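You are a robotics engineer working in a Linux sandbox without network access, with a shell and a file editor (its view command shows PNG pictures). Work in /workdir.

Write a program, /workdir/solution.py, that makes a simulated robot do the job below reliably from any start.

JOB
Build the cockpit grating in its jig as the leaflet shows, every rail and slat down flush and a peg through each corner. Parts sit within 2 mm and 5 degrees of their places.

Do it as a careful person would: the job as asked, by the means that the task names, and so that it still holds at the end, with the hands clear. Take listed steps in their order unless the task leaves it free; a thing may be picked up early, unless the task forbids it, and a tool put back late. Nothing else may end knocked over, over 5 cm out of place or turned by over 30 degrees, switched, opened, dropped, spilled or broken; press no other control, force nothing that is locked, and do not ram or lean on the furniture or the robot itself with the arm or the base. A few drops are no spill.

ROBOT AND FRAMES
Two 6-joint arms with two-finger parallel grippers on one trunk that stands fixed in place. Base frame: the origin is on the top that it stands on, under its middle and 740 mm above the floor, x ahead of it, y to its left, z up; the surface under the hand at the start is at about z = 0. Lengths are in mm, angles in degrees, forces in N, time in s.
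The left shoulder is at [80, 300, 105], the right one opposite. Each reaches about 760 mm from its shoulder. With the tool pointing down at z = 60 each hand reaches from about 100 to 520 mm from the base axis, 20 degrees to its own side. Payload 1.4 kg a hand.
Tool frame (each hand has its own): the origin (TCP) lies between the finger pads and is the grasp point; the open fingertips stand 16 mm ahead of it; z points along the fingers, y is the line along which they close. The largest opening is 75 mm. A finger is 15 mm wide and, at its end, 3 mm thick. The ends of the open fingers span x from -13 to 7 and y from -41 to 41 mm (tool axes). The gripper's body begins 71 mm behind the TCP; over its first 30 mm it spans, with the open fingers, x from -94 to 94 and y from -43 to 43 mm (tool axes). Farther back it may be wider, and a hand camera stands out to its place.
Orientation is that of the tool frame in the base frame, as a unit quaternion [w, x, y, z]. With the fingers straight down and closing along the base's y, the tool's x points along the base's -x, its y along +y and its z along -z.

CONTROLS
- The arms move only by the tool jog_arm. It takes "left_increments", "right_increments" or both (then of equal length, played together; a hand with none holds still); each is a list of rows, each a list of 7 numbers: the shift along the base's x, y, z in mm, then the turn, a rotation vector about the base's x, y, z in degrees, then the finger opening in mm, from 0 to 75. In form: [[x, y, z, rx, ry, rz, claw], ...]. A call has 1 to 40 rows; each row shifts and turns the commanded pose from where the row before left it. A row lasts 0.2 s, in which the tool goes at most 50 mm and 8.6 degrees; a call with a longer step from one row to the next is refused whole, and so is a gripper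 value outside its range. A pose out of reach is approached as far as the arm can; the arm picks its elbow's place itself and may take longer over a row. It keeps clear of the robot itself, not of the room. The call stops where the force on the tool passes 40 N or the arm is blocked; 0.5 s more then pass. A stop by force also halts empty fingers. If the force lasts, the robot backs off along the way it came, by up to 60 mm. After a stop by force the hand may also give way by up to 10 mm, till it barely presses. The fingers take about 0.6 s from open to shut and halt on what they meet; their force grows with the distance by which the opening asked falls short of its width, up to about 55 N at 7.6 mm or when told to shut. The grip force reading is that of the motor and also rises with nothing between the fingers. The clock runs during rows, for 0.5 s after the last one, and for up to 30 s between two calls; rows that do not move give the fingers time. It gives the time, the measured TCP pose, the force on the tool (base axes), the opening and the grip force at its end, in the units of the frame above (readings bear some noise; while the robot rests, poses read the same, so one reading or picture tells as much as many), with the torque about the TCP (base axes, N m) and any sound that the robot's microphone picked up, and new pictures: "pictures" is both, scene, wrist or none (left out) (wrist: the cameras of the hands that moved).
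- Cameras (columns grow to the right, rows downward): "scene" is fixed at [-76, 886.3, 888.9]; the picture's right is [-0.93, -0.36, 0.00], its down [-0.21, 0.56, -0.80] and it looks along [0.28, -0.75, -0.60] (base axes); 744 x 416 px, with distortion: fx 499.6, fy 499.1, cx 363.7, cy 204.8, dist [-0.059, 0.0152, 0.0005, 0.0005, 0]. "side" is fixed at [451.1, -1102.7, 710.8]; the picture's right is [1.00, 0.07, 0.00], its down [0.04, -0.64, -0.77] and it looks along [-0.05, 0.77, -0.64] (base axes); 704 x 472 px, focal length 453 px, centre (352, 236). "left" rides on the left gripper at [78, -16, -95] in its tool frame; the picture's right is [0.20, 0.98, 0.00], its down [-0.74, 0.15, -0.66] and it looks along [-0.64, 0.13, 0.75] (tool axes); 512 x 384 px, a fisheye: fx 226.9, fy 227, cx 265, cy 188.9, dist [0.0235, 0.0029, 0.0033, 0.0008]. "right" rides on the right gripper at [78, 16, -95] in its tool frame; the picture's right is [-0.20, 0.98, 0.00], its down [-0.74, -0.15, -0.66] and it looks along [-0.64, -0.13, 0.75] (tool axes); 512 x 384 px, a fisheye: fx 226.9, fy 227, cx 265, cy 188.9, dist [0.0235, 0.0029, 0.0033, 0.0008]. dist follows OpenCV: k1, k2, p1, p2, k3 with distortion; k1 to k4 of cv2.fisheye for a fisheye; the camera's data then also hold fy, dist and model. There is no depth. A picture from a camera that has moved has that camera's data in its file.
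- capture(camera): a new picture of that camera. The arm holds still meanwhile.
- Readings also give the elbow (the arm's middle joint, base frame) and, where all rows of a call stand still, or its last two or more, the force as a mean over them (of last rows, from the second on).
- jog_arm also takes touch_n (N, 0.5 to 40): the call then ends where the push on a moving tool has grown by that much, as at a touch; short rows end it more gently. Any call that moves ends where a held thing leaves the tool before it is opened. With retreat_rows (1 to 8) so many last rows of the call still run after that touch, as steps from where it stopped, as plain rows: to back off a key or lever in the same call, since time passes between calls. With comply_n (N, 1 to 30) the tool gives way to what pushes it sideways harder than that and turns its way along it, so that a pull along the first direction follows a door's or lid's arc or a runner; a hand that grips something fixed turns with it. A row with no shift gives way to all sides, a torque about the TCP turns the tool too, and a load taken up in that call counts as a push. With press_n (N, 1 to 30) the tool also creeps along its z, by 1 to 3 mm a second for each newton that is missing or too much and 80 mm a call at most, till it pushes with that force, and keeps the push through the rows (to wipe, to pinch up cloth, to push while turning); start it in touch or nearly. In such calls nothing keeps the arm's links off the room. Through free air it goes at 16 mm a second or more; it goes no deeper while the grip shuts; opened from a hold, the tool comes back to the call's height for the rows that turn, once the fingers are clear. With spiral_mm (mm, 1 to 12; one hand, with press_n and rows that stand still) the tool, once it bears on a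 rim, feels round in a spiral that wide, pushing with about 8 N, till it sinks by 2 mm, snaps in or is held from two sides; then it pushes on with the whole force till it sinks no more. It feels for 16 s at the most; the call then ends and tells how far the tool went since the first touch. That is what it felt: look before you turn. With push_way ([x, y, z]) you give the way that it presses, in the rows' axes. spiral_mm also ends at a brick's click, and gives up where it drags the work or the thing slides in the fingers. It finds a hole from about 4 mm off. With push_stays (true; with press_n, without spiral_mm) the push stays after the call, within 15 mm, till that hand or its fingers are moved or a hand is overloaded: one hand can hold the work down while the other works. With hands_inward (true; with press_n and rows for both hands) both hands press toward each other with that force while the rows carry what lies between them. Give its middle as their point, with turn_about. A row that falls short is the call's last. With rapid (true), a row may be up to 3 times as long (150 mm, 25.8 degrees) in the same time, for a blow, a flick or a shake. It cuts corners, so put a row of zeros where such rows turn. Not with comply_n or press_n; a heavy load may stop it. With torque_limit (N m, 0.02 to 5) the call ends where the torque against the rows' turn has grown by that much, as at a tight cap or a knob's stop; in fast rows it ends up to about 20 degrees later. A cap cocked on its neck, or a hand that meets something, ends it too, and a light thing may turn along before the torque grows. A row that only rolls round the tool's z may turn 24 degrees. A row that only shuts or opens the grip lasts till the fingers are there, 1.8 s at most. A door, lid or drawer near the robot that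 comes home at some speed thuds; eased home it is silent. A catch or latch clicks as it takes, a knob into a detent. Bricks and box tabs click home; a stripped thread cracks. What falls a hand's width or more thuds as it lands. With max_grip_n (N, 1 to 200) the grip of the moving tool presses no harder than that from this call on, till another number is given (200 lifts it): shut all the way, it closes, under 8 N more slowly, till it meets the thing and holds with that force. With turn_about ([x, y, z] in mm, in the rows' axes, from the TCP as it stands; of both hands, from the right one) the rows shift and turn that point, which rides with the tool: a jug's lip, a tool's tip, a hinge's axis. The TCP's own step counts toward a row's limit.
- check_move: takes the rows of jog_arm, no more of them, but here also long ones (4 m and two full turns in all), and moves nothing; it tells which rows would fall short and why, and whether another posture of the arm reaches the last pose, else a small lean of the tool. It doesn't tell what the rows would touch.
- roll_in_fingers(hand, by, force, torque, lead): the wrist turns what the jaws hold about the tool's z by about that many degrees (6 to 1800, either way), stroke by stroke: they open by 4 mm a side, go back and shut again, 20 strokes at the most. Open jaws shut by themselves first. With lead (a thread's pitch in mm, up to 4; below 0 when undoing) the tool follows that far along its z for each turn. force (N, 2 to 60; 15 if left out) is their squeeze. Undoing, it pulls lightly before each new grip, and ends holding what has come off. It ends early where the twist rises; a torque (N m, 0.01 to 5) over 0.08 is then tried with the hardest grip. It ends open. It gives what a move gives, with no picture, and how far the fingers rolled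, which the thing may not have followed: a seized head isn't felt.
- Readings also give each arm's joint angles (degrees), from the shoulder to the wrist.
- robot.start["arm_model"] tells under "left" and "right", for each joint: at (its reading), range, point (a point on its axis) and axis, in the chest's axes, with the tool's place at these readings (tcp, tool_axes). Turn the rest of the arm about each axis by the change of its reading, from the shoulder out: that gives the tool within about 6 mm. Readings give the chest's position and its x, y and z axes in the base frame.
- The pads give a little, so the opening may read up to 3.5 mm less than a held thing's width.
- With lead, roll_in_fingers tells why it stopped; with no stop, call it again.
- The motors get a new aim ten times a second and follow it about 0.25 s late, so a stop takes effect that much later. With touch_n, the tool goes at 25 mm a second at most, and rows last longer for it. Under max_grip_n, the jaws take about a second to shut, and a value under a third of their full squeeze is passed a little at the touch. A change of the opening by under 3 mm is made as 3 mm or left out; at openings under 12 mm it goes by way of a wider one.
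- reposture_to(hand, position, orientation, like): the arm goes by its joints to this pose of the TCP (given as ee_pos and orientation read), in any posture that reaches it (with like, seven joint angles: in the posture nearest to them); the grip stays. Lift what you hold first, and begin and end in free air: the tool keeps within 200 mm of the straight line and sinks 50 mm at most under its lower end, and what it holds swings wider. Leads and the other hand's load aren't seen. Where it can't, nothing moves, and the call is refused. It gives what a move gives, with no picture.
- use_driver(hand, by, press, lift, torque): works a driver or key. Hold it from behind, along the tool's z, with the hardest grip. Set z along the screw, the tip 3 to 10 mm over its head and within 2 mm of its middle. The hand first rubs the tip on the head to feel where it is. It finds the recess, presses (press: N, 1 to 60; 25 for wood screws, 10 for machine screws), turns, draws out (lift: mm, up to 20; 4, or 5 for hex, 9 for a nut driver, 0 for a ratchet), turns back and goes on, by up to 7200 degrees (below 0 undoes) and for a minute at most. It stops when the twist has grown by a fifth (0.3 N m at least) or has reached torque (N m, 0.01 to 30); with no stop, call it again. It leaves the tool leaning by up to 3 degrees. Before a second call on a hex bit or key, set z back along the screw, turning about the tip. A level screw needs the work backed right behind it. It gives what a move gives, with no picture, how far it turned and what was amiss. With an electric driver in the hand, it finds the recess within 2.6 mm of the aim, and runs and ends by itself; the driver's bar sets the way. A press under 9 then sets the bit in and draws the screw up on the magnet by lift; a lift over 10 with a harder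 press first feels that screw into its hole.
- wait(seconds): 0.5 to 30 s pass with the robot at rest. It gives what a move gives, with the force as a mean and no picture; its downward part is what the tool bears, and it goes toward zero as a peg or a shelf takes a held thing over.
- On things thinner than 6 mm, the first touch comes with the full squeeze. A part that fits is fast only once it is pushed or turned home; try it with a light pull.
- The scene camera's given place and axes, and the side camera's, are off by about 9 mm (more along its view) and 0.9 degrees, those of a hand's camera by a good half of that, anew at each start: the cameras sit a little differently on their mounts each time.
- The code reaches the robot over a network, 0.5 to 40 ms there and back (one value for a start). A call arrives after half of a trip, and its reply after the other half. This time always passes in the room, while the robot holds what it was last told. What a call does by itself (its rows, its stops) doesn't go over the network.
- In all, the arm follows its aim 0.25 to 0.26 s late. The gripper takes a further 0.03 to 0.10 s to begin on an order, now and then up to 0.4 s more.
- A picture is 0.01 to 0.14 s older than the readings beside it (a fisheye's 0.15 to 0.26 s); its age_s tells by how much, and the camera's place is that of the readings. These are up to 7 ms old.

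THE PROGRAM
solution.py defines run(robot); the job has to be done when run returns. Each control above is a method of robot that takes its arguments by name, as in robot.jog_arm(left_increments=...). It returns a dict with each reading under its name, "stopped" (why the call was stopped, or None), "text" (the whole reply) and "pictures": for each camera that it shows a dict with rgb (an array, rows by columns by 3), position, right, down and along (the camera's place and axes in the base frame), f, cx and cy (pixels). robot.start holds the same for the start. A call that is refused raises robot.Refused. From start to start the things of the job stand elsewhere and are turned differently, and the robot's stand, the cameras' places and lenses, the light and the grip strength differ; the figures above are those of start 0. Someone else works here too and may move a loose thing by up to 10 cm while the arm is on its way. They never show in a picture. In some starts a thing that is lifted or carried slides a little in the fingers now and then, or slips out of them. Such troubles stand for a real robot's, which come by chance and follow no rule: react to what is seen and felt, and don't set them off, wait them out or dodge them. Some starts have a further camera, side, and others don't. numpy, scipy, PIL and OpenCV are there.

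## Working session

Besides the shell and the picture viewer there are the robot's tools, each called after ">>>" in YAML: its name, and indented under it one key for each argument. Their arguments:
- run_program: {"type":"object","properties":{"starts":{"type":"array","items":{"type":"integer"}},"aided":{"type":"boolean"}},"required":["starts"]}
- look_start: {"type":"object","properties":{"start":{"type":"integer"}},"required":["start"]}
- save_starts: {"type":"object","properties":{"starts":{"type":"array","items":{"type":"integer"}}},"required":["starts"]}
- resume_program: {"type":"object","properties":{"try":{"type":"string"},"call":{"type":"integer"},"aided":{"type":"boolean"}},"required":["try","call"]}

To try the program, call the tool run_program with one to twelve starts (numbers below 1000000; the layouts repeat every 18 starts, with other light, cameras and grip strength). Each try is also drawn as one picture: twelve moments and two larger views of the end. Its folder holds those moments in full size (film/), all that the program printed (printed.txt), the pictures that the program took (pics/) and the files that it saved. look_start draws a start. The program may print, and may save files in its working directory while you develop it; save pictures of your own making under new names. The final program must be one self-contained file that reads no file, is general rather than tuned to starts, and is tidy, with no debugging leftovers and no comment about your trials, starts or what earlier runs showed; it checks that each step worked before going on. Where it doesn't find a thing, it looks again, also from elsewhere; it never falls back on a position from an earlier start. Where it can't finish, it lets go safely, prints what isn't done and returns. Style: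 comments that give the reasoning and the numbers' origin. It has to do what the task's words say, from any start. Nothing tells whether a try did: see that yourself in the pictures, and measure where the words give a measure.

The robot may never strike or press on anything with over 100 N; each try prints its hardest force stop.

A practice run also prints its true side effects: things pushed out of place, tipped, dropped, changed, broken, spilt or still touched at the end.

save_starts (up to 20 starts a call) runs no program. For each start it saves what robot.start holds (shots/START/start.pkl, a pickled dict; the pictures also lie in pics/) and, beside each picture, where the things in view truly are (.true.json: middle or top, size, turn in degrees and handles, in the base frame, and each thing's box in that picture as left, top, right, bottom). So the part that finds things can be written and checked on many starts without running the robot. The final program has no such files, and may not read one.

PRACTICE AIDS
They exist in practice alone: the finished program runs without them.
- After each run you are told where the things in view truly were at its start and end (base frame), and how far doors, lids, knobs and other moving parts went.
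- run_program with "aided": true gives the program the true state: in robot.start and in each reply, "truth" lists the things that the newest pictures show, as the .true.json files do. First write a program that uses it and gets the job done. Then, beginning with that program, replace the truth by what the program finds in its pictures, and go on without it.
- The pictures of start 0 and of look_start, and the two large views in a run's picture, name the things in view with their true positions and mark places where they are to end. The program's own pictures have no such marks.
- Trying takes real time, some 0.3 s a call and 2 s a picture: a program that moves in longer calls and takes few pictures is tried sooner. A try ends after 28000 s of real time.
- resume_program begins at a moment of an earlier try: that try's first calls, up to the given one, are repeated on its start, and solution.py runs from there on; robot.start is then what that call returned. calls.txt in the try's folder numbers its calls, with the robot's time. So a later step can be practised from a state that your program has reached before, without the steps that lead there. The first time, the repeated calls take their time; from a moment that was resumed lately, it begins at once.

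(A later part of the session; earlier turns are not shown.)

```bash
cd /workdir && cat src/10_frames.py src/20_shapes.py src/30_vision.py
```

```text
"""Build the cockpit grating in its jig.

The leaflet's order is kept: two long rails, two short rails, four corner pegs,
three long bearers, five cross slats.

Lengths are in mm, angles in radians unless multiplied by DEG. A pose is a 4x4
matrix; a twist is (rotation vector, shift) about a stated centre. Most helpers
also take whole stacks of poses, with NaN for what is out of reach.
"""
import collections
import functools
import itertools
import re

import cv2
import numpy as np
from numpy.lib.stride_tricks import sliding_window_view
from scipy.linalg import block_diag
from scipy.ndimage import gaussian_filter1d

DEG = np.pi / 180
HANDS = ("left", "right")


# ---------------------------------------------------------------- frames

def rot_axis(axis, angle):
    i, j = (axis + 1) % 3, (axis + 2) % 3
    R = np.zeros(np.shape(angle) + (3, 3))
    R[..., axis, axis] = 1
    R[..., i, i] = R[..., j, j] = np.cos(angle)
    R[..., j, i] = np.sin(angle)
    R[..., i, j] = -R[..., j, i]
    return R


rot_x, rot_y, rot_z = (functools.partial(rot_axis, axis) for axis in range(3))


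def rot_about(vector):
    return cv2.Rodrigues(np.array(vector, float))[0]


def rot_vector(R):
    w = np.array([R[2, 1] - R[1, 2], R[0, 2] - R[2, 0], R[1, 0] - R[0, 1]]) / 2
    s, c = np.linalg.norm(w), (np.trace(R) - 1) / 2
    if s < 1e-4:
        return w if c > 0 else cv2.Rodrigues(np.ascontiguousarray(R))[0].ravel()
    return w * np.arctan2(s, c) / s


def pose(R=np.eye(3), p=(0, 0, 0)):
    T = np.zeros(np.broadcast_shapes(R.shape[:-2], np.shape(p)[:-1]) + (4, 4))
    T[..., :3, :3], T[..., :3, 3], T[..., 3, 3] = R, p, 1
    return T


def shift(x=0.0, y=0.0, z=0.0):
    return pose(p=np.stack(np.broadcast_arrays(x, y, z), -1))


def inverse(T):
    R = np.swapaxes(T[..., :3, :3], -1, -2)
    return pose(R, -(R @ T[..., :3, 3:])[..., 0])


def apply(T, points):
    turned = points @ np.swapaxes(T[..., :3, :3], -1, -2)
    return turned + (T[..., :3, 3] if np.ndim(points) == 1 else T[..., None, :3, 3])


def unit(v):
    return v / (np.linalg.norm(v, axis=-1, keepdims=True) + 1e-12)


def heading(T):
    return np.arctan2(T[1, 0], T[0, 0])


def motion(twist, centre):
    """The rigid motion that a twist about this centre stands for."""
    R = rot_about(twist[:3])
    return pose(R, centre - R @ centre + twist[3:])


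def twist_between(T0, T1, centre):
    E = T1 @ inverse(T0)
    return np.r_[rot_vector(E[:3, :3]), apply(E, centre) - centre]


def blend(T0, T1, share):
    """A pose on the straight way from T0 to T1."""
    return motion(twist_between(T0, T1, T0[:3, 3]) * share, T0[:3, 3]) @ T0


def spread(turn, move):
    """Six standard deviations of a twist from degrees and millimetres."""
    return np.r_[np.broadcast_to(turn, 3) * DEG, np.broadcast_to(move, 3)]


# ---------------------------------------------------------------- the arms' build
# Link sizes are those of robot.start["arm_model"]. Joints here are: base turn,
# shoulder, elbow, wrist pitch, wrist lean, roll; all zero with the upper arm
# upright and the tool pointing down.

DOWN = np.diag([-1.0, 1.0, -1.0])
ARM_BASE = {"left": np.array([60.0, 300, 105]), "right": np.array([60.0, -300, 105])}
READ_SIGN = {"left": np.array([-1, 1, 1, 1, 1, 1]), "right": np.array([1, 1, 1, 1, -1, -1])}
SHOULDER, UPPER_ARM, FOREARM, WRIST = 20.0, 264.0, (245.0, 60.0), 74.05
TOOL = pose(DOWN, (-44.0, 0, -166.25))
# The elbow is straight at -76 degrees; close to that the arm's joints no longer follow from the tool's pose.
JOINT_MIN = np.array([-148, -88, -63, -178, -88, -118]) * DEG
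JOINT_MAX = np.array([148, 118, 85, -2, 88, 118]) * DEG


def links(hand, q):
    """The frames of the six links and of the tool."""
    q = np.moveaxis(q, -1, 0)
    steps = (pose(rot_z(q[0]), ARM_BASE[hand]), pose(rot_y(q[1]), (SHOULDER, 0, 0)),
             pose(rot_y(q[2]), (0, 0, UPPER_ARM)), pose(rot_y(q[3]), (FOREARM[0], 0, FOREARM[1])),
             pose(rot_x(q[4]), (0, 0, -WRIST)), pose(rot_z(q[5])), TOOL)
    return list(itertools.accumulate(steps, np.matmul))


def forward(hand, q):
    return links(hand, q)[-1]


def solve_joints(hand, T):
    """Joint angles for a tool pose, with the elbow up."""
    flange = T @ inverse(TOOL)
    wx, wy, wz = np.moveaxis(flange[..., :3, 3] - ARM_BASE[hand], -1, 0)
    turn = np.arctan2(wy, wx)
    M = rot_z(-turn) @ flange[..., :3, :3]
    pitch = np.arctan2(M[..., 0, 2], M[..., 2, 2])
    x = np.hypot(wx, wy) - SHOULDER + WRIST * np.sin(pitch)
    z = wz + WRIST * np.cos(pitch)
    fore = np.hypot(*FOREARM)
    c = (x * x + z * z - UPPER_ARM ** 2 - fore ** 2) / (2 * UPPER_ARM * fore)
    bend = np.arccos(np.where(np.abs(c) < 1, c, np.nan))
    shoulder = np.arctan2(x, z) - np.arctan2(fore * np.sin(bend), UPPER_ARM + fore * c)
    elbow = bend - np.arctan2(*FOREARM)
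    return np.stack([turn, shoulder, elbow, pitch - shoulder - elbow,
                     -np.arcsin(np.clip(M[..., 1, 2], -1, 1)), np.arctan2(M[..., 1, 0], M[..., 1, 1])], -1)


def joint_room(q):
    """How far the joint nearest to a limit is from it."""
    return np.nan_to_num(np.minimum(q - JOINT_MIN, JOINT_MAX - q).min(-1), nan=-1.0)


def read_pose(reply, hand):
    w, *v = unit(np.array(reply[hand + "_orientation"], float))
    return pose(rot_about(unit(np.array(v)) * 2 * np.arctan2(np.linalg.norm(v), w)),
                reply[hand + "_ee_pos"])


def read_joints(reply, hand):
    """Joint readings are rounded to 0.1 degree, so they are refined by the finer position reading."""
    q = (np.delete(reply[hand + "_joint angles"], 2) - [0, 0, 90, 90, 90, 0]) * READ_SIGN[hand] * DEG
    T = forward(hand, q)
    J = np.array([twist_between(T, forward(hand, q + 1e-4 * e), T[:3, 3]) for e in np.eye(6)]).T / 1e-4
    weight = 1 / spread(0.06, 0.1) ** 2
    miss = twist_between(T, read_pose(reply, hand), T[:3, 3])
    return q + np.linalg.solve((J.T * weight) @ J + np.eye(6) / (0.04 * DEG) ** 2, J.T @ (weight * miss))


def nominal_mount(hand):
    """The hand camera in the tool frame, as the task gives it."""
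    s = 1 if hand == "right" else -1
    u, _, v = np.linalg.svd([[-0.203 * s, -0.738, -0.643], [0.979, -0.153 * s, -0.133 * s], [0, -0.657, 0.754]])
    return pose(u @ v, (78, 16 * s, -94.4))


class Calibration:
    """Where an arm's tool and camera truly are, given its joint readings.

    The unknowns are joint offsets, the base's tilt and shift, the camera's mount,
    the joints' sag under gravity and their backlash. They differ at each start
    and are learnt from the pictures; SPREAD is how far they may be from zero.
    """
    OFFSET, TILT, SHIFT, MOUNT, SAG, BACKLASH = (slice(0, 6), slice(6, 8), slice(8, 11), slice(11, 17),
                                                 slice(17, 21), slice(21, 27))
    SPREAD = np.r_[np.array([1.5, 1.5, 1.5, 3, 2, 2]) * DEG, [0.7 * DEG] * 2, [12] * 3, spread(0.6, 6),
                   np.array([0.05, 0.1, 0.8, 0.8]) * DEG, [0.12 * DEG] * 6]
    # Rough masses (kg) and centres of the links after the base, and each one's joint axis.
    MASSES = ((1.5, (0, 0, 130), 1), (1.0, (122, 0, 54), 1), (0.5, (0, 0, -57), 1), (1.1, (0, 0, -55), 0))
    MEAN_TORQUE = np.array([8.0, 5.0, 0, 0])

    def __init__(self, hand):
        self.hand = hand
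        self.values = np.zeros(len(self.SPREAD))
        self.nominal = nominal_mount(hand)

    def gravity_torque(self, q):
        frames = links(self.hand, q)[1:5]
        torque, mass, moment = [], 0, 0
        for T, (m, centre, axis) in zip(frames[::-1], self.MASSES[::-1]):
            mass, moment = mass + m, moment + m * apply(T, centre)
            lever = moment - mass * T[..., :3, 3]
            torque.insert(0, 9.81e-3 * (lever[..., 0] * T[..., 1, axis] - lever[..., 1] * T[..., 0, axis]))
        return np.stack(torque, -1) - self.MEAN_TORQUE

    def base(self, v):
        return motion(np.r_[v[self.TILT], 0, v[self.SHIFT]], ARM_BASE[self.hand])

    def joint_error(self, q, way, v):
        error = np.zeros(np.shape(q)) + v[self.OFFSET] + v[self.BACKLASH] * way
        error[..., 1:5] += v[self.SAG] * self.gravity_torque(q)
        return error

    def tool(self, q, way=0.0, values=None):
        """`way` is the sense, -1 to 1, in which each joint moved last."""
        v = self.values if values is None else values
        return self.base(v) @ forward(self.hand, q + self.joint_error(q, way, v))

    def mount(self, values=None):
        v = self.values if values is None else values
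        return motion(v[self.MOUNT], self.nominal[:3, 3]) @ self.nominal

    def camera(self, q, way, values=None):
        return self.tool(q, way, values) @ self.mount(values)

    def camera_slopes(self, q, way):
        """How the camera's twist changes with each unknown."""
        T = self.camera(q, way)
        steps = self.SPREAD * 1e-3
        return np.array([twist_between(T, self.camera(q, way, self.values + step), T[:3, 3])
                         for step in np.diag(steps)]).T / steps

    def joints(self, T, way=0.0):
        """The readings at which the tool truly is at T."""
        q = solve_joints(self.hand, inverse(self.base(self.values)) @ T)
        return q - self.joint_error(q, way, self.values)
# ---------------------------------------------------------------- the things' shapes
# The parts' outer sizes are the kit's; notches, holes and the jig were measured in
# close pictures. A bar lies along its x with its underside at z = 0.

LONG_RAIL, SHORT_RAIL, PEG, BEARER, SLAT = "long rail", "short rail", "corner peg", "long bearer", "cross slat"
JIG, RACK, LEAFLET = "jig", "peg rack", "leaflet"
BARS = (LONG_RAIL, SHORT_RAIL, BEARER, SLAT)
PITCH = 42.0
BOARD_TOP, STOP_TOP, BAR_HEIGHT = 12.2, 18.6, 20.0
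PEG_RADIUS, PEG_LENGTH = 5.85, 34.0
BEVEL = 0.7
RACK_HOLES, RACK_FLOOR = (-67.5, -22.5, 22.5, 67.5), 6.0
LEAFLET_LEAN = pose(rot_y(28 * DEG))
KIT = {LONG_RAIL: 2, SHORT_RAIL: 2, PEG: 4, BEARER: 3, SLAT: 5, RACK: 1, LEAFLET: 1}

BENCH, TEAK, BOARD, RED, PALE, STEEL, PAPER = range(7)
# Each material's colour on a face that looks up, and the shade of that face, of the
# four upright ones and of a bore's wall.
TOP_COLOURS = np.array([[105, 120, 145], [152, 104, 74], [182, 156, 124], [156, 100, 92], [200, 178, 145],
                        [95, 90, 85], [175, 172, 168]], float)
SHADES = np.array([1, 0.47, 0.47, 0.47, 0.47, 0.33])
PALETTE = (TOP_COLOURS[:, None] * SHADES[:, None]).reshape(-1, 3)


class Blocks:
    """A shape made of boxes (x0, x1, y0, y1, z0, z1, material), with bores and screw heads."""

    def __init__(self, boxes, bores=(), screws=()):
        boxes = np.array(boxes, float)
        self.los = np.minimum(boxes[:, 0:6:2], boxes[:, 1:6:2])
        self.his = np.maximum(boxes[:, 0:6:2], boxes[:, 1:6:2])
        self.lo, self.hi = self.los.min(0), self.his.max(0)
        self.materials = boxes[:, 6].astype(int)
        self.bores, self.screws = bores, screws
        rows = list(self.straight_edges())
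        for x, y, radius, _, top in (*bores, *screws):
            for a in np.linspace(0, 2 * np.pi, 14 if radius > 5 else 6, endpoint=False):
                out = np.array([np.cos(a), np.sin(a), 0])
                rows.append(np.r_[[x, y, top] + radius * out, -out[1], out[0], 0, 0, 0, 1, 0, 0, 0, 1])
        rows = np.array(rows)
        self.points, self.tangents, self.faces = rows[:, :3], rows[:, 3:6], rows[:, 6:12].reshape(-1, 2, 3)
        self.convex = rows[:, 12] > 0

    def straight_edges(self):
        """Points on the union's edges: where one or three of four neighbouring cells are solid."""
        grid = [np.unique(np.r_[self.los[:, a], self.his[:, a]].round(4)) for a in range(3)]
        cells = np.stack(np.meshgrid(*[(g[1:] + g[:-1]) / 2 for g in grid], indexing="ij"), -1)[..., None, :]
        solid = np.pad(((cells > self.los) & (cells < self.his)).all(-1).any(-1), 1)
        e = np.eye(3)
        for a, b, c in ((0, 1, 2), (1, 2, 0), (2, 0, 1)):
            for j, k in itertools.product(range(len(grid[b])), range(len(grid[c]))):
                around = solid.transpose(a, b, c)[1:-1, j:j + 2, k:k + 2].reshape(-1, 4)
                count = around.sum(1)
                code = np.where(count == 1, around.argmax(1), np.where(count == 3, 4 + around.argmin(1), -1))
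                cuts = np.r_[0, np.flatnonzero(np.diff(code)) + 1, len(code)]
                for first, last in zip(cuts, cuts[1:]):
                    if code[first] < 0:
                        continue
                    convex, corner = code[first] < 4, code[first] % 4
                    normals = np.r_[e[b] * (1 - corner // 2 * 2), e[c] * (1 - corner % 2 * 2)] * (1 if convex else -1)
                    start, length = grid[a][first], grid[a][last] - grid[a][first]
                    n, clear = max(1, round(length / (6 if length > 100 else 3.5))), min(1.2, length / 4)
                    for u in start + clear + (np.arange(n) + 0.5) * (length - 2 * clear) / n:
                        yield np.r_[e[a] * u + e[b] * grid[b][j] + e[c] * grid[c][k], e[a], normals, convex]

    def edges(self, eye):
        """Edge points that face the eye, their tangents, and how far the bevel sets their outline back."""
        sight = unit(eye - self.points)
        facing = np.einsum("nfi,ni->nf", self.faces, sight)
        seen = np.where(self.convex, (facing > 0).any(1), (facing > 0).all(1))
        across = unit(np.cross(sight, self.tangents))
        reach = np.einsum("nfi,ni->nf", self.faces, across)
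        outline = self.convex & (reach.prod(1) > 0)
        setback = -BEVEL * (outline * np.sign(reach[:, 0]) * np.abs(reach).min(1))[:, None] * across
        return self.points[seen], self.tangents[seen], setback[seen]

    def cast(self, eye, rays):
        """The rays that hit: their index, distance, the face's normal and its material."""
        slope = 1 / np.where(np.abs(rays) < 1e-9, 1e-9, rays)
        a, b = (self.lo - eye) * slope, (self.hi - eye) * slope
        hit = np.flatnonzero(np.maximum(np.minimum(a, b).max(1), 0) < np.maximum(a, b).min(1))
        a, b = (self.los - eye) * slope[hit, None], (self.his - eye) * slope[hit, None]
        near = np.minimum(a, b)
        depth = near.max(2)
        depth[(depth > np.maximum(a, b).min(2)) | (depth < 0)] = np.inf
        row = np.flatnonzero(np.isfinite(depth).any(1))
        box = depth[row].argmin(1)
        hit, depth, axis = hit[row], depth[row, box], near[row, box].argmax(1)
        rays, material = rays[hit], self.materials[box]
        normal = -np.eye(3)[axis] * np.sign(rays)
        at, keep = eye + rays * depth[:, None], np.ones(len(hit), bool)
        for x, y, radius, bottom, top in self.bores:
            inside = (axis == 2) & (np.hypot(at[:, 0] - x, at[:, 1] - y) < radius)
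            normal[inside] = 0
            out = at[inside] + rays[inside] * (top - bottom) / np.abs(rays[inside, 2:])
            keep[inside] = np.hypot(out[:, 0] - x, out[:, 1] - y) > radius
        for x, y, radius, _, _ in self.screws:
            material[(axis == 2) & (np.hypot(at[:, 0] - x, at[:, 1] - y) < radius)] = STEEL
< truncated lines 333-550 >
...se(mount), fine.reshape(-1, 3)))
        cv2.fillConvexPoly(mask, cv2.convexHull(pixels.round().astype(np.int32)), 1)

    for side, k in itertools.product((-1, 1), range(len(FINGER) - 1)):
        cover([(x, side * (opening / 2 + y), z) for z, x0, x1, t in FINGER[k:k + 2] for x in (x0, x1) for y in (0, t)])
    cover(list(itertools.product((2, -100), (-54, 54), (-58, -85))))
    cover(list(itertools.product((-10, -80), (-32, 32), (-85, -260))))
    return cv2.dilate(mask, np.ones((3, 3), np.uint8)) > 0


class Edges:
    """Points on the things' edges and, along each one's normal, the places where a picture matches it."""

    def choose(self, expected, tolerance):
        """Each point's best match near the expected shift: its shift, weight (0 to 1) and error."""
        weight = self.score * np.exp(-0.5 * ((self.shifts - expected[:, None]) / tolerance[:, None]) ** 2)
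        best = np.arange(len(weight)), weight.argmax(1)
        return self.shifts[best], weight[best], self.errors[best]

    def agreement(self, thing):
        """The share of a thing's edges that the picture confirms, and how many there were to see."""
        own = (self.owner == self.things.index(thing)) & self.telling if thing in self.things else np.zeros(0, bool)
        return (float(self.weight[own].mean()), int(own.sum())) if own.any() else (0.0, 0)


class View:
    """A hand camera's picture, the arm's readings with it, and the pose the camera is believed to have."""
    ACROSS = np.arange(-3.75, 4, 0.5)                                  # a profile's pixels across an edge
    WINDOW = np.exp(-0.5 * (np.arange(-3.5, 3.6, 0.5) / 2.2) ** 2)
    BLUR = 2.0                                                         # the cameras' blur, in half pixels
    CLOSE = 1.5                                                        # the reach of the last, finest pass

    def __init__(self, picture, calibration, q, way, opening):
        self.rgb, self.lens = picture["rgb"], Lens(picture)
        self.calibration, self.q, self.way, self.opening = calibration, q, way, opening
        self.palette, self.edges = PALETTE, None
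        self.reset()

    def reset(self):
        """Take the camera's pose, and what its own hand hides, from the calibration as it stands."""
        self.T = self.calibration.camera(self.q, self.way)
        self.hidden = gripper_mask(self.lens, self.calibration.mount(), self.opening, self.rgb.shape[:2])
        v, u = np.indices(self.hidden.shape)
        # The fisheye's picture ends in a circle of about 262 pixels.
        usable = ~self.hidden & (np.hypot(u - self.lens.centre[0], v - self.lens.centre[1]) < 258)
        usable = np.pad(usable[2:-2, 2:-2], 2).astype(np.uint8)
        self.free = cv2.distanceTransform(usable, cv2.DIST_L2, 3)

    def stuff(self):
        """For each pixel how much it looks like bench, any wood, teak, pale wood and paper (0 to 255).

        The fingers are neutral grey, which takes out the colour cast. Against them the two colour
        ratios sum to -0.35 on the bench, 0.5 on pale wood and 1.0 on teak, and pale wood has the
        second above the first by 0.16.
        """
        tone = tones(cv2.GaussianBlur(self.rgb.astype(np.float32), (0, 0), 0.6))
        light, a, b = np.moveaxis(tone, -1, 0)
        grey = np.median(tone[self.hidden & (light > 2.8) & (light < 4.5)], axis=0)
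        warmth, yellow = a + b - grey[1] - grey[2], cv2.blur(b - a - grey[2] + grey[1], (3, 3))
        bench, wood, teak = ramp(warmth, -0.08, -0.22), ramp(warmth, 0.03, 0.42), ramp(warmth, 0.6, 0.85)
        pale = wood * ramp(yellow, 0.05, 0.12) * (1 - teak)
        paper = (1 - bench) * ramp(warmth, 0.35, 0.2) * ramp(light - grey[0], 0.65, 0.95)
        paper = cv2.morphologyEx(paper, cv2.MORPH_CLOSE, np.ones((25, 25), np.uint8))
        return (np.stack([bench, wood, teak, pale, paper]) * 255).astype(np.uint8)

    @property
    def eye(self):
        return self.T[:3, 3]

    def project(self, points):
        return self.lens.project((points - self.eye) @ self.T[:3, :3])

    def rays(self, pixels):
        return self.lens.rays(pixels) @ self.T[:3, :3].T

    def margin(self, pixels):
        """How many pixels these places lie from anything that can't be used."""
        u, v = np.moveaxis(pixels.round().astype(int), -1, 0)
        return self.free[v.clip(0, self.free.shape[0] - 1), u.clip(0, self.free.shape[1] - 1)]

    def sight_of(self, thing):
        """How well the view can show a thing: the share of it in the picture, over its distance squared."""
        points = apply(thing.T, thing.shape.skin())
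        return np.mean((self.margin(self.project(points)) > 3) * 300 ** 2 / ((points - self.eye) ** 2).sum(1))

    def visible_edges(self, targets, things):
        found = [[], [], [], []]
        for k, thing in enumerate(targets):
            points, tangents, setback = thing.shape.edges(apply(inverse(thing.T), self.eye))
            R = thing.T[:3, :3]
            for column, part in zip(found, (apply(thing.T, points), tangents @ R.T, setback @ R.T, [k] * len(points))):
                column.append(part)
        points, tangents, setback, owner = map(np.concatenate, found)
        pixels, distance = self.project(points), np.linalg.norm(points - self.eye, axis=1)
        seen = self.margin(pixels) > 3
        seen[seen] = cast(things, self.eye, unit(points[seen] - self.eye))[0] > distance[seen] - 1 - 9 * (points[seen, 2] < 0)
        slopes = np.stack([self.project(points + 0.01 * e) - pixels for e in np.eye(3)], -1) / 0.01
        along = np.einsum("nij,nj->ni", slopes, tangents)
        # Edges seen end-on say nothing; of the rest one per 2.5 pixels and direction is enough.
        seen &= np.linalg.norm(along, axis=1) * distance > 0.3 * self.lens.focal[0]
        direction = np.round(np.arctan2(along[:, 1], along[:, 0]) / (np.pi / 3)) % 3
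        cell = np.where(seen, np.c_[pixels // 2.5, direction].astype(int) @ [3000, 3, 1], -1)
        keep = np.unique(cell, return_index=True)[1]
        keep = keep[seen[keep]]
        e = Edges()
        e.things, e.points, e.owner, e.uv, e.along = list(targets), points[keep], owner[keep], pixels[keep], unit(along[keep])
        e.normal = e.along[:, ::-1] * [-1, 1]
        e.slope = np.einsum("ni,nij->nj", e.normal, slopes[keep])
        e.setback = (e.slope * setback[keep]).sum(1)
        return e

    def measure(self, e, things, reach):
        """Draw the profile expected across each edge and look for it within `reach` pixels."""
        def line(steps):
            return e.uv[:, None] + e.normal[:, None] * steps[:, None]

        e.reach = reach
        e.colours = cast(things, self.eye, self.rays(line(self.ACROSS).reshape(-1, 2)))[1].reshape(len(e.uv), -1)
        pixels = line(np.arange(-3.75 - reach, 4 + reach, 0.5))
        image = self.rgb.astype(np.float32)
        profile = sum(sample(image, pixels + a * e.along[:, None]) for a in (-1.2, 0, 1.2)) / 3
        e.profile = gaussian_filter1d(profile, 1.0, axis=1, mode="nearest")
        seen = np.diff(tones(e.profile), axis=1)
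        paint = self.palette[e.colours]
        if reach <= self.CLOSE:
            # Soft shadows bias a match, so once the edge is found each side takes the colour it shows.
            half, skip = len(self.ACROSS) // 2, int(2 * reach)
            for side in (1, -1):
                colours = e.colours[:, ::side][:, :half]
                run = np.cumprod(colours == colours[:, :1], axis=1) > 0
                shown = e.profile[:, ::side][:, skip + 1:skip + 3].mean(1, keepdims=True)
                np.copyto(paint[:, ::side][:, :half], shown, where=(run & run[:, 5:6])[..., None])
        drawn = np.diff(tones(gaussian_filter1d(paint, self.BLUR, axis=1, mode="nearest")), axis=1)

        size = len(self.WINDOW)
        product = np.einsum("nscu,nuc->ns", sliding_window_view(seen, size, axis=1), drawn * self.WINDOW[:, None])
        seen_power = sliding_window_view((seen * seen).sum(2), size, axis=1) @ self.WINDOW
        drawn_power = ((drawn * drawn).sum(2) @ self.WINDOW + 1e-9)[:, None]
        # 4e-4 is the power that grain alone gives a profile.
        likeness = product / np.sqrt(drawn_power * (seen_power + 4e-4))
        steps = np.arange(-reach, reach + 0.1, 0.5)
        likeness[self.margin(line(steps)) < 2.5] = 0
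        e.telling = drawn_power[:, 0] > 1e-3
        a, b, c = likeness[:, :-2], likeness[:, 1:-1], likeness[:, 2:]
        peak = (b >= a) & (b > c) & (b > 0.5) & e.telling[:, None]
        gain = np.maximum(product / drawn_power, 1e-3)[:, 1:-1]
        e.shifts = steps[1:-1] + peak * 0.25 * (a - c) / np.minimum(a - 2 * b + c, -1e-6) - e.setback[:, None]
        e.score = peak * np.clip((b - 0.45) / 0.45, 0, 1) * np.minimum(1, np.minimum(1.7 * gain, 2.5 / gain))
        e.errors = np.sqrt(0.3 ** 2 + 5e-4 / np.minimum(drawn_power, seen_power[:, 1:-1] + 1e-6))

    def learn_colours(self, e, shifts):
        """Fit the palette to the matched profiles, since the faces' shades depend on the light."""
        good = np.flatnonzero(e.weight > 0.3)
        if len(good) < 20:
            return
        first = np.round((shifts + e.setback + e.reach)[good] * 2).astype(int).clip(0, int(4 * e.reach))
        seen = e.profile[good[:, None], first[:, None] + np.arange(len(self.ACROSS))][:, 2:-2].reshape(-1, 3)
        mix = gaussian_filter1d(np.eye(len(PALETTE), dtype=np.float32)[e.colours[good]], self.BLUR, axis=1, mode="nearest")
        mix = mix[:, 2:-2].reshape(-1, len(PALETTE))
        usual = PALETTE * seen.mean(0) / (mix @ PALETTE).mean(0)
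        self.palette = np.maximum(np.linalg.solve(mix.T @ mix + 8 * np.eye(len(usual)), mix.T @ seen + 8 * usual), 5)

    def best_fit(self, targets, covariance, things, riders=(), tries=1):
        """Fit from the believed poses and from others that are likely too, and keep the best."""
        items = [self, *targets]
        before, fits = [item.T for item in items], []
        draws = np.random.default_rng(0).normal(size=(tries, len(covariance))) @ np.linalg.cholesky(covariance).T
        draws[:2] = 0
        for k, start in enumerate(draws):
            edges = self.fit(targets, covariance, things, riders, start, 1.2 if k else 2.5)
            if edges:
                fits.append((edges.support, edges, [item.T for item in items]))
            for item, T in zip(items, before):
                item.T = T
        _, edges, after = max(fits, key=lambda fit: fit[0], default=(0, None, before))
        for item, T in zip(items, after):
            item.T = T
        return edges

    def fit(self, targets, covariance, things, riders, start, deviations):
        """Move the camera and the targets till their edges match the picture.

        `covariance` is that of the twists of camera and targets, in this order; the edges are
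        sought within so many of its deviations at first. Riders move along with the camera. Returns the edges, with
        the twists and their new covariance, or None if nothing is in view.
        """
        def advance(twists):
            middles = [self.eye] + [thing.centre for thing in targets]
            moves = [motion(twist, middle) for twist, middle in zip(twists.reshape(-1, 6), middles)]
            for item, move in zip([self, *targets], moves):
                item.T = (moves[0] @ move if item in riders else move) @ item.T

        prior = np.linalg.inv(covariance)
        total, reach = start.copy(), None
        advance(start)
        while reach != self.CLOSE:
            e = self.visible_edges(targets, things)
            if len(e.points) < 4:
                return None
            J = np.zeros((len(e.points), len(prior)))
            J[:, :6] = -np.c_[np.cross(e.points - self.eye, e.slope), e.slope]
            for k, thing in enumerate(targets):
                own = e.owner == k
                J[own, 6 * k + 6:6 * k + 12] = np.c_[np.cross(e.points[own] - thing.centre, e.slope[own]), e.slope[own]]
                if thing in riders:
                    J[own, :6] = 0
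            if reach is None:
                variance = ((J @ covariance) * J).sum(1)
                counts = np.bincount(e.owner, minlength=len(targets))
                far = np.clip(deviations * np.sqrt(np.bincount(e.owner, variance, len(targets)) / (counts + 1)), 4, 28)
                reach = np.ceil(far.max())
            else:
                reach = max(np.floor(0.6 * reach), 2.5) if reach > 2.5 else self.CLOSE
            self.measure(e, things, reach)
            step, limit = np.zeros(len(prior)), np.minimum(reach, far[e.owner])
            for tolerance in np.geomspace(np.maximum(0.6 * limit, 1), np.maximum(0.15 * limit, 0.8), 7):
                shifts, e.weight, errors = e.choose(J @ step, tolerance)
                # Neighbouring points err alike, so six of them count as one.
                weights = e.weight / (errors ** 2 + (0.25 * tolerance) ** 2) / 6
                information = (J.T * weights) @ J + prior
                step = np.linalg.solve(information, J.T @ (weights * shifts) - prior @ total)
            total += step
            advance(step)
            if reach > self.CLOSE:
                edges = e
                if reach <= 5:
                    self.learn_colours(e, shifts)
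        edges.twists, edges.covariance = total, np.linalg.inv(information)
        edges.support = (edges.weight[edges.telling] - 0.3).sum() - total @ prior @ total / 2
        return edges


def find_fingertips(pictures, lens, mount, opening):
    """The pixels of both fingertips, or None.

    The fingers are dark and stay put in the picture, so the brightest of several
    pictures shows them as two clean wedges.
    """
    bright = np.max([cv2.GaussianBlur(rgb.max(2).astype(np.float32), (0, 0), 0.6) for rgb in pictures], axis=0)
    ahead, aside = np.meshgrid(np.arange(-34, 34, 0.25), np.arange(-30, 30, 0.25), indexing="ij")
    tips = []
    for side in (-1, 1):
        points = (np.array([FINGER_APEX, FINGER_APEX + [0, 1.8, -16]]) + [0, opening / 2, 0]) * [1, side, 1]
        tip, root = lens.project(apply(inverse(mount), points))
        axis = unit(tip - root)
        pixels = tip + ahead[..., None] * axis + aside[..., None] * axis[::-1] * [-1, 1]
        patch = sample(bright, pixels)
        dark, light = np.percentile(patch[:20], 12), np.percentile(patch[-100:], 30)
        labels = cv2.connectedComponents((patch < (dark + light) / 2).astype(np.uint8))[1]
        if light < 1.4 * dark or not labels[:8].any():
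            return None
        wedge = labels == np.bincount(labels[:8][labels[:8] > 0]).argmax()
        end = np.flatnonzero(wedge.any(1))[-1]
        # A fingertip is under 12 pixels wide.
        if not 10 < end < len(wedge) - 8 or wedge[end - 8].sum() > 48:
            return None
        tips.append(pixels[end - 8:end - 3][wedge[end - 8:end - 3]].mean(0) + 1.5 * axis)
    return np.array(tips)
```

```bash
cd /workdir && sed -n 95,250p src/20_shapes.py; sed -n 1,75p src/30_vision.py
```

```text
            out = at[inside] + rays[inside] * (top - bottom) / np.abs(rays[inside, 2:])
            keep[inside] = np.hypot(out[:, 0] - x, out[:, 1] - y) > radius
        for x, y, radius, _, _ in self.screws:
            material[(axis == 2) & (np.hypot(at[:, 0] - x, at[:, 1] - y) < radius)] = STEEL
        return hit[keep], depth[keep], normal[keep], material[keep]

    def distance(self, points):
        """Signed distance of points from the shape."""
        out = np.maximum(self.los - points[:, None], points[:, None] - self.his)
        return (np.linalg.norm(np.maximum(out, 0), axis=2) + np.minimum(out.max(2), 0)).min(1)

    def skin(self):
        """Points that stand for the shape in tests for room."""
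        return self.points[self.convex][::3]


class Dowel:
    """A peg, along z from its foot."""
    lo = np.array([-PEG_RADIUS, -PEG_RADIUS, 0])
    hi = np.array([PEG_RADIUS, PEG_RADIUS, PEG_LENGTH])

    @staticmethod
    def ring(angles):
        return np.stack([np.cos(angles), np.sin(angles), 0 * angles], 1)

    def edges(self, eye):
        toward = np.arctan2(eye[1], eye[0])
        half = np.arccos(min(1, PEG_RADIUS / (np.hypot(eye[0], eye[1]) + 1e-6)))
        angles = np.arange(16) * np.pi / 8
        out, along = self.ring(toward + angles), self.ring(toward + angles + np.pi / 2)
        points, tangents, setback = [], [], []
        for z, sense in ((0, -1), (PEG_LENGTH, 1)):
            rim = out * PEG_RADIUS + [0, 0, z]
            across = unit(np.cross(eye - rim, along))
            a, b = (across * out).sum(1), across[:, 2] * sense
            seen = (np.cos(angles) > np.cos(half)) | ((eye[2] - z) * sense > 0)
            points.append(rim[seen])
            tangents.append(along[seen])
            setback.append((-BEVEL * ((a * b > 0) * np.sign(a) * np.minimum(abs(a), abs(b)))[:, None] * across)[seen])
        heights = np.outer(np.arange(2, PEG_LENGTH - 1, 2.0), [0, 0, 1])
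        for side in self.ring(toward + np.array([-half, half])):
            points.append(side * PEG_RADIUS + heights)
            tangents.append(0 * heights + [0, 0, 1])
            setback.append(0 * heights)
        return np.concatenate(points), np.concatenate(tangents), np.concatenate(setback)

    def cast(self, eye, rays):
        a, b = rays[:, 0] ** 2 + rays[:, 1] ** 2 + 1e-12, rays[:, :2] @ eye[:2]
        root = b * b - a * (eye[:2] @ eye[:2] - PEG_RADIUS ** 2)
        hit = np.flatnonzero(root > 0)
        rays, a, b, root = rays[hit], a[hit], b[hit], np.sqrt(root[hit])
        rise = np.where(np.abs(rays[:, 2]) < 1e-9, 1e-9, rays[:, 2])
        caps = np.sort([-eye[2] / rise, (PEG_LENGTH - eye[2]) / rise], axis=0)
        wall = (-b - root) / a
        depth = np.maximum(caps[0], wall)
        keep = (depth < np.minimum(caps[1], (root - b) / a)) & (depth > 0)
        normal = np.where((caps[0] > wall)[:, None], np.outer(-np.sign(rise), [0, 0, 1]),
                          (eye + rays * depth[:, None]) * [1, 1, 0] / PEG_RADIUS)
        return hit[keep], depth[keep], normal[keep], np.full(keep.sum(), PALE)

    def distance(self, points):
        out = np.stack([np.hypot(points[:, 0], points[:, 1]) - PEG_RADIUS,
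                        np.abs(points[:, 2] - PEG_LENGTH / 2) - PEG_LENGTH / 2], 1)
        return np.linalg.norm(np.maximum(out, 0), axis=1) + np.minimum(out.max(1), 0)

    def skin(self):
        ring = self.ring(np.arange(8) * np.pi / 4) * PEG_RADIUS
        return np.concatenate([ring + [0, 0, z] for z in np.linspace(0, PEG_LENGTH, 5)])


def teeth(half_length, notches):
    """The spans of wood that notches 20.5 mm wide leave standing along a bar."""
    ends = [-half_length, *(PITCH * (k - (notches - 1) / 2) + s * 10.25 for k in range(notches) for s in (-1, 1)),
            half_length]
    return list(zip(ends[::2], ends[1::2]))


def make_shapes():
    corners = list(itertools.product((-1, 1), repeat=2))
    jig = [(-162.2, 162.2, -120.2, 120.2, 0, BOARD_TOP, BOARD)]
    for a, b in corners:
        for x0, x1, y0, y1 in ((148.4, 160, 58, 118.4), (99.9, 148.4, 106.6, 118.4), (99.9, 113.9, 59.55, 73.5)):
            jig.append((a * x0, a * x1, b * y0, b * y1, BOARD_TOP, STOP_TOP, RED))
    # Both kinds of rail have their pockets on their +y side.
    return {
        JIG: Blocks(jig, screws=[(a * 42, b * 63, 3.55, BOARD_TOP, BOARD_TOP) for a, b in corners]),
        LONG_RAIL: Blocks([(-148, 148, -16, 16, 0, 10, TEAK), (-115.75, 115.75, -16, 3.8, 10, 20, TEAK)]
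                          + [(a, b, 3.8, 16, 10, 20, TEAK) for a, b in teeth(115.75, 5)],
                          bores=[(x, 0, 6.0, 0, 10) for x in (-132, 132)]),
        SHORT_RAIL: Blocks([(-73.8, 73.8, -16, 16, 0, 10, TEAK), (-106, 106, -16, 3.8, 10, 20, TEAK)]
                           + [(a, b, 3.8, 16, 10, 20, TEAK) for a, b in teeth(106, 3)],
                           bores=[(x, 0, 6.0, 10, 20) for x in (-90, 90)]),
        BEARER: Blocks([(-115.75, 115.75, -10, 10, 0, 10, TEAK)]
                       + [(a, b, -10, 10, 10, 20, TEAK) for a, b in teeth(128, 5)]),
        SLAT: Blocks([(-86, 86, -10, 10, 10, 20, TEAK)] + [(a, b, -10, 10, 0, 10, TEAK) for a, b in teeth(73.8, 3)]),
        PEG: Dowel(),
        RACK: Blocks([(-100, 100, -15, 15, 0, 20, PALE)], bores=[(x, 0, 6.5, 0, 20) for x in RACK_HOLES]),
        LEAFLET: Blocks([(0, 2, -210, 210, 0, 297, PAPER)]),
    }


SHAPES = make_shapes()

# A finger's cross-sections in the tool frame, from tip to root: z, x from, x to, thickness.
FINGER = np.array([[19.5, 2, 6, 2.4], [12, -7, 7, 4], [0, -19, 7, 7], [-20, -39, 7, 14], [-40, -65, 7, 25],
                   [-56, -100, 7, 31]])
# The point of a fingertip that a picture shows as its apex; y counts outward from the pad.
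FINGER_APEX = np.array([4.0, 1.2, 19.0])
# Where the shut fingers touch a flat top.
TIP = np.array([4.0, 0, 18.3])


class Thing:
    """Something on the bench, with the pose it is believed to have."""

    def __init__(self, kind, T):
        self.kind, self.shape, self.T = kind, SHAPES[kind], T
        self.box = box_corners(self.shape.lo, self.shape.hi)
        self.middle = self.box.mean(0)
        self.radius = np.linalg.norm(self.shape.hi - self.middle)
        self.seat = None

    @property
    def centre(self):
        return apply(self.T, self.middle)

    @property
    def corners(self):
        return apply(self.T, self.box)

    def distance(self, points):
        return self.shape.distance(apply(inverse(self.T), points))


def box_corners(lo, hi):
    return np.array(list(itertools.product(*zip(lo, hi))))


def resting_poses(kind):
    """The ways in which a thing can lie on level ground with its middle over the origin, upright first."""
    shape = SHAPES[kind]
    if kind == PEG:
        turns = [np.eye(3), rot_y(np.pi / 2)]
    elif kind in BARS:
        ends = (0, np.pi) if kind in (LONG_RAIL, SHORT_RAIL) else (0,)
        turns = [rot_z(end) @ rot_x(k * np.pi / 2) for k in range(4) for end in ends]
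    else:
        turns = [np.eye(3)]
    boxes = [box_corners(shape.lo, shape.hi) @ R.T for R in turns]
    return [pose(R, -np.r_[box.mean(0)[:2], box[:, 2].min()]) for R, box in zip(turns, boxes)]
# ---------------------------------------------------------------- fitting shapes to pictures

class Lens:
    """A hand camera's fisheye."""

    def __init__(self, picture):
        self.focal = np.array([picture["f"], picture.get("fy", picture["f"])])
        self.centre = np.array([picture["cx"], picture["cy"]])
        self.series = np.r_[picture["dist"][3::-1], 1]

    def project(self, points):
        r = np.hypot(points[..., 0], points[..., 1]) + 1e-9
        t = np.arctan2(r, points[..., 2])
        return points[..., :2] * (t * np.polyval(self.series, t * t) / r)[..., None] * self.focal + self.centre

    def rays(self, pixels):
        a = (pixels - self.centre) / self.focal
        t = r = np.hypot(a[..., 0], a[..., 1]) + 1e-9
        for _ in range(5):
            t = r / np.polyval(self.series, t * t)
        return np.concatenate([a * (np.sin(t) / r)[..., None], np.cos(t)[..., None]], -1)


def sample(image, pixels):
    pixels = pixels.astype(np.float32)
    return cv2.remap(image, pixels[..., 0], pixels[..., 1], cv2.INTER_LINEAR, borderMode=cv2.BORDER_REPLICATE)


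def look_up(image, pixels):
    """As `sample`, for a list of any length."""
    padded = np.pad(pixels, ((0, 1000 - len(pixels) % 1000), (0, 0)))
    return sample(image, padded.reshape(-1, 1000, 2)).ravel()[:len(pixels)]


def tones(rgb):
    """Log brightness and two log colour ratios: steps in them don't depend on light or colour cast."""
    r, g, b = np.moveaxis(np.log(rgb + 8.0), -1, 0)
    return np.stack([(r + g + b) / 3, 1.5 * (r - g), 1.5 * (g - b)], -1)


def ramp(values, zero, one):
    return np.clip((values - zero) / (one - zero), 0, 1)


def cast(things, eye, rays):
    """For each ray the distance to what it meets, that face's place in the palette and the thing's index."""
    depth = np.where(rays[:, 2] < -1e-6, -eye[2] / np.minimum(rays[:, 2], -1e-6), 1e5)
    colour, owner = np.zeros(len(rays), int), np.full(len(rays), -1)
    for k, thing in enumerate(things):
        R, offset = thing.T[:3, :3], thing.centre - eye
        gap = offset @ offset - thing.radius ** 2
        near = np.flatnonzero(rays @ offset > np.sqrt(gap)) if gap > 0 else np.arange(len(rays))
        if len(near):
            hit, t, normal, material = thing.shape.cast((eye - thing.T[:3, 3]) @ R, rays[near] @ R)
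            hit = near[hit]
            # A thing believed to lie a little under the bench's top still covers it.
            front = t < depth[hit] + 8 * (owner[hit] < 0)
            hit, normal = hit[front], normal[front] @ R.T
            side = np.round(np.arctan2(normal[:, 1], normal[:, 0]) / (np.pi / 2)).astype(int) % 4
            face = np.where(normal[:, 2] > 0.5, 0, np.where(normal.any(1), 1 + side, 5))
            depth[hit], colour[hit], owner[hit] = t[front], material[front] * len(SHADES) + face, k
    return depth, colour, owner


def gripper_mask(lens, mount, opening, size):
    """The pixels that a hand's own fingers and body cover."""
    mask = np.zeros(size, np.uint8)

    def cover(corners):
        corners = np.array(corners, float)
        fine = corners[:, None, None] + (corners[None, :, None] - corners[:, None, None]) * np.linspace(0, 1, 5)[:, None]
        pixels = lens.project(apply(inverse(mount), fine.reshape(-1, 3)))
        cv2.fillConvexPoly(mask, cv2.convexHull(pixels.round().astype(np.int32)), 1)

    for side, k in itertools.product((-1, 1), range(len(FINGER) - 1)):
```

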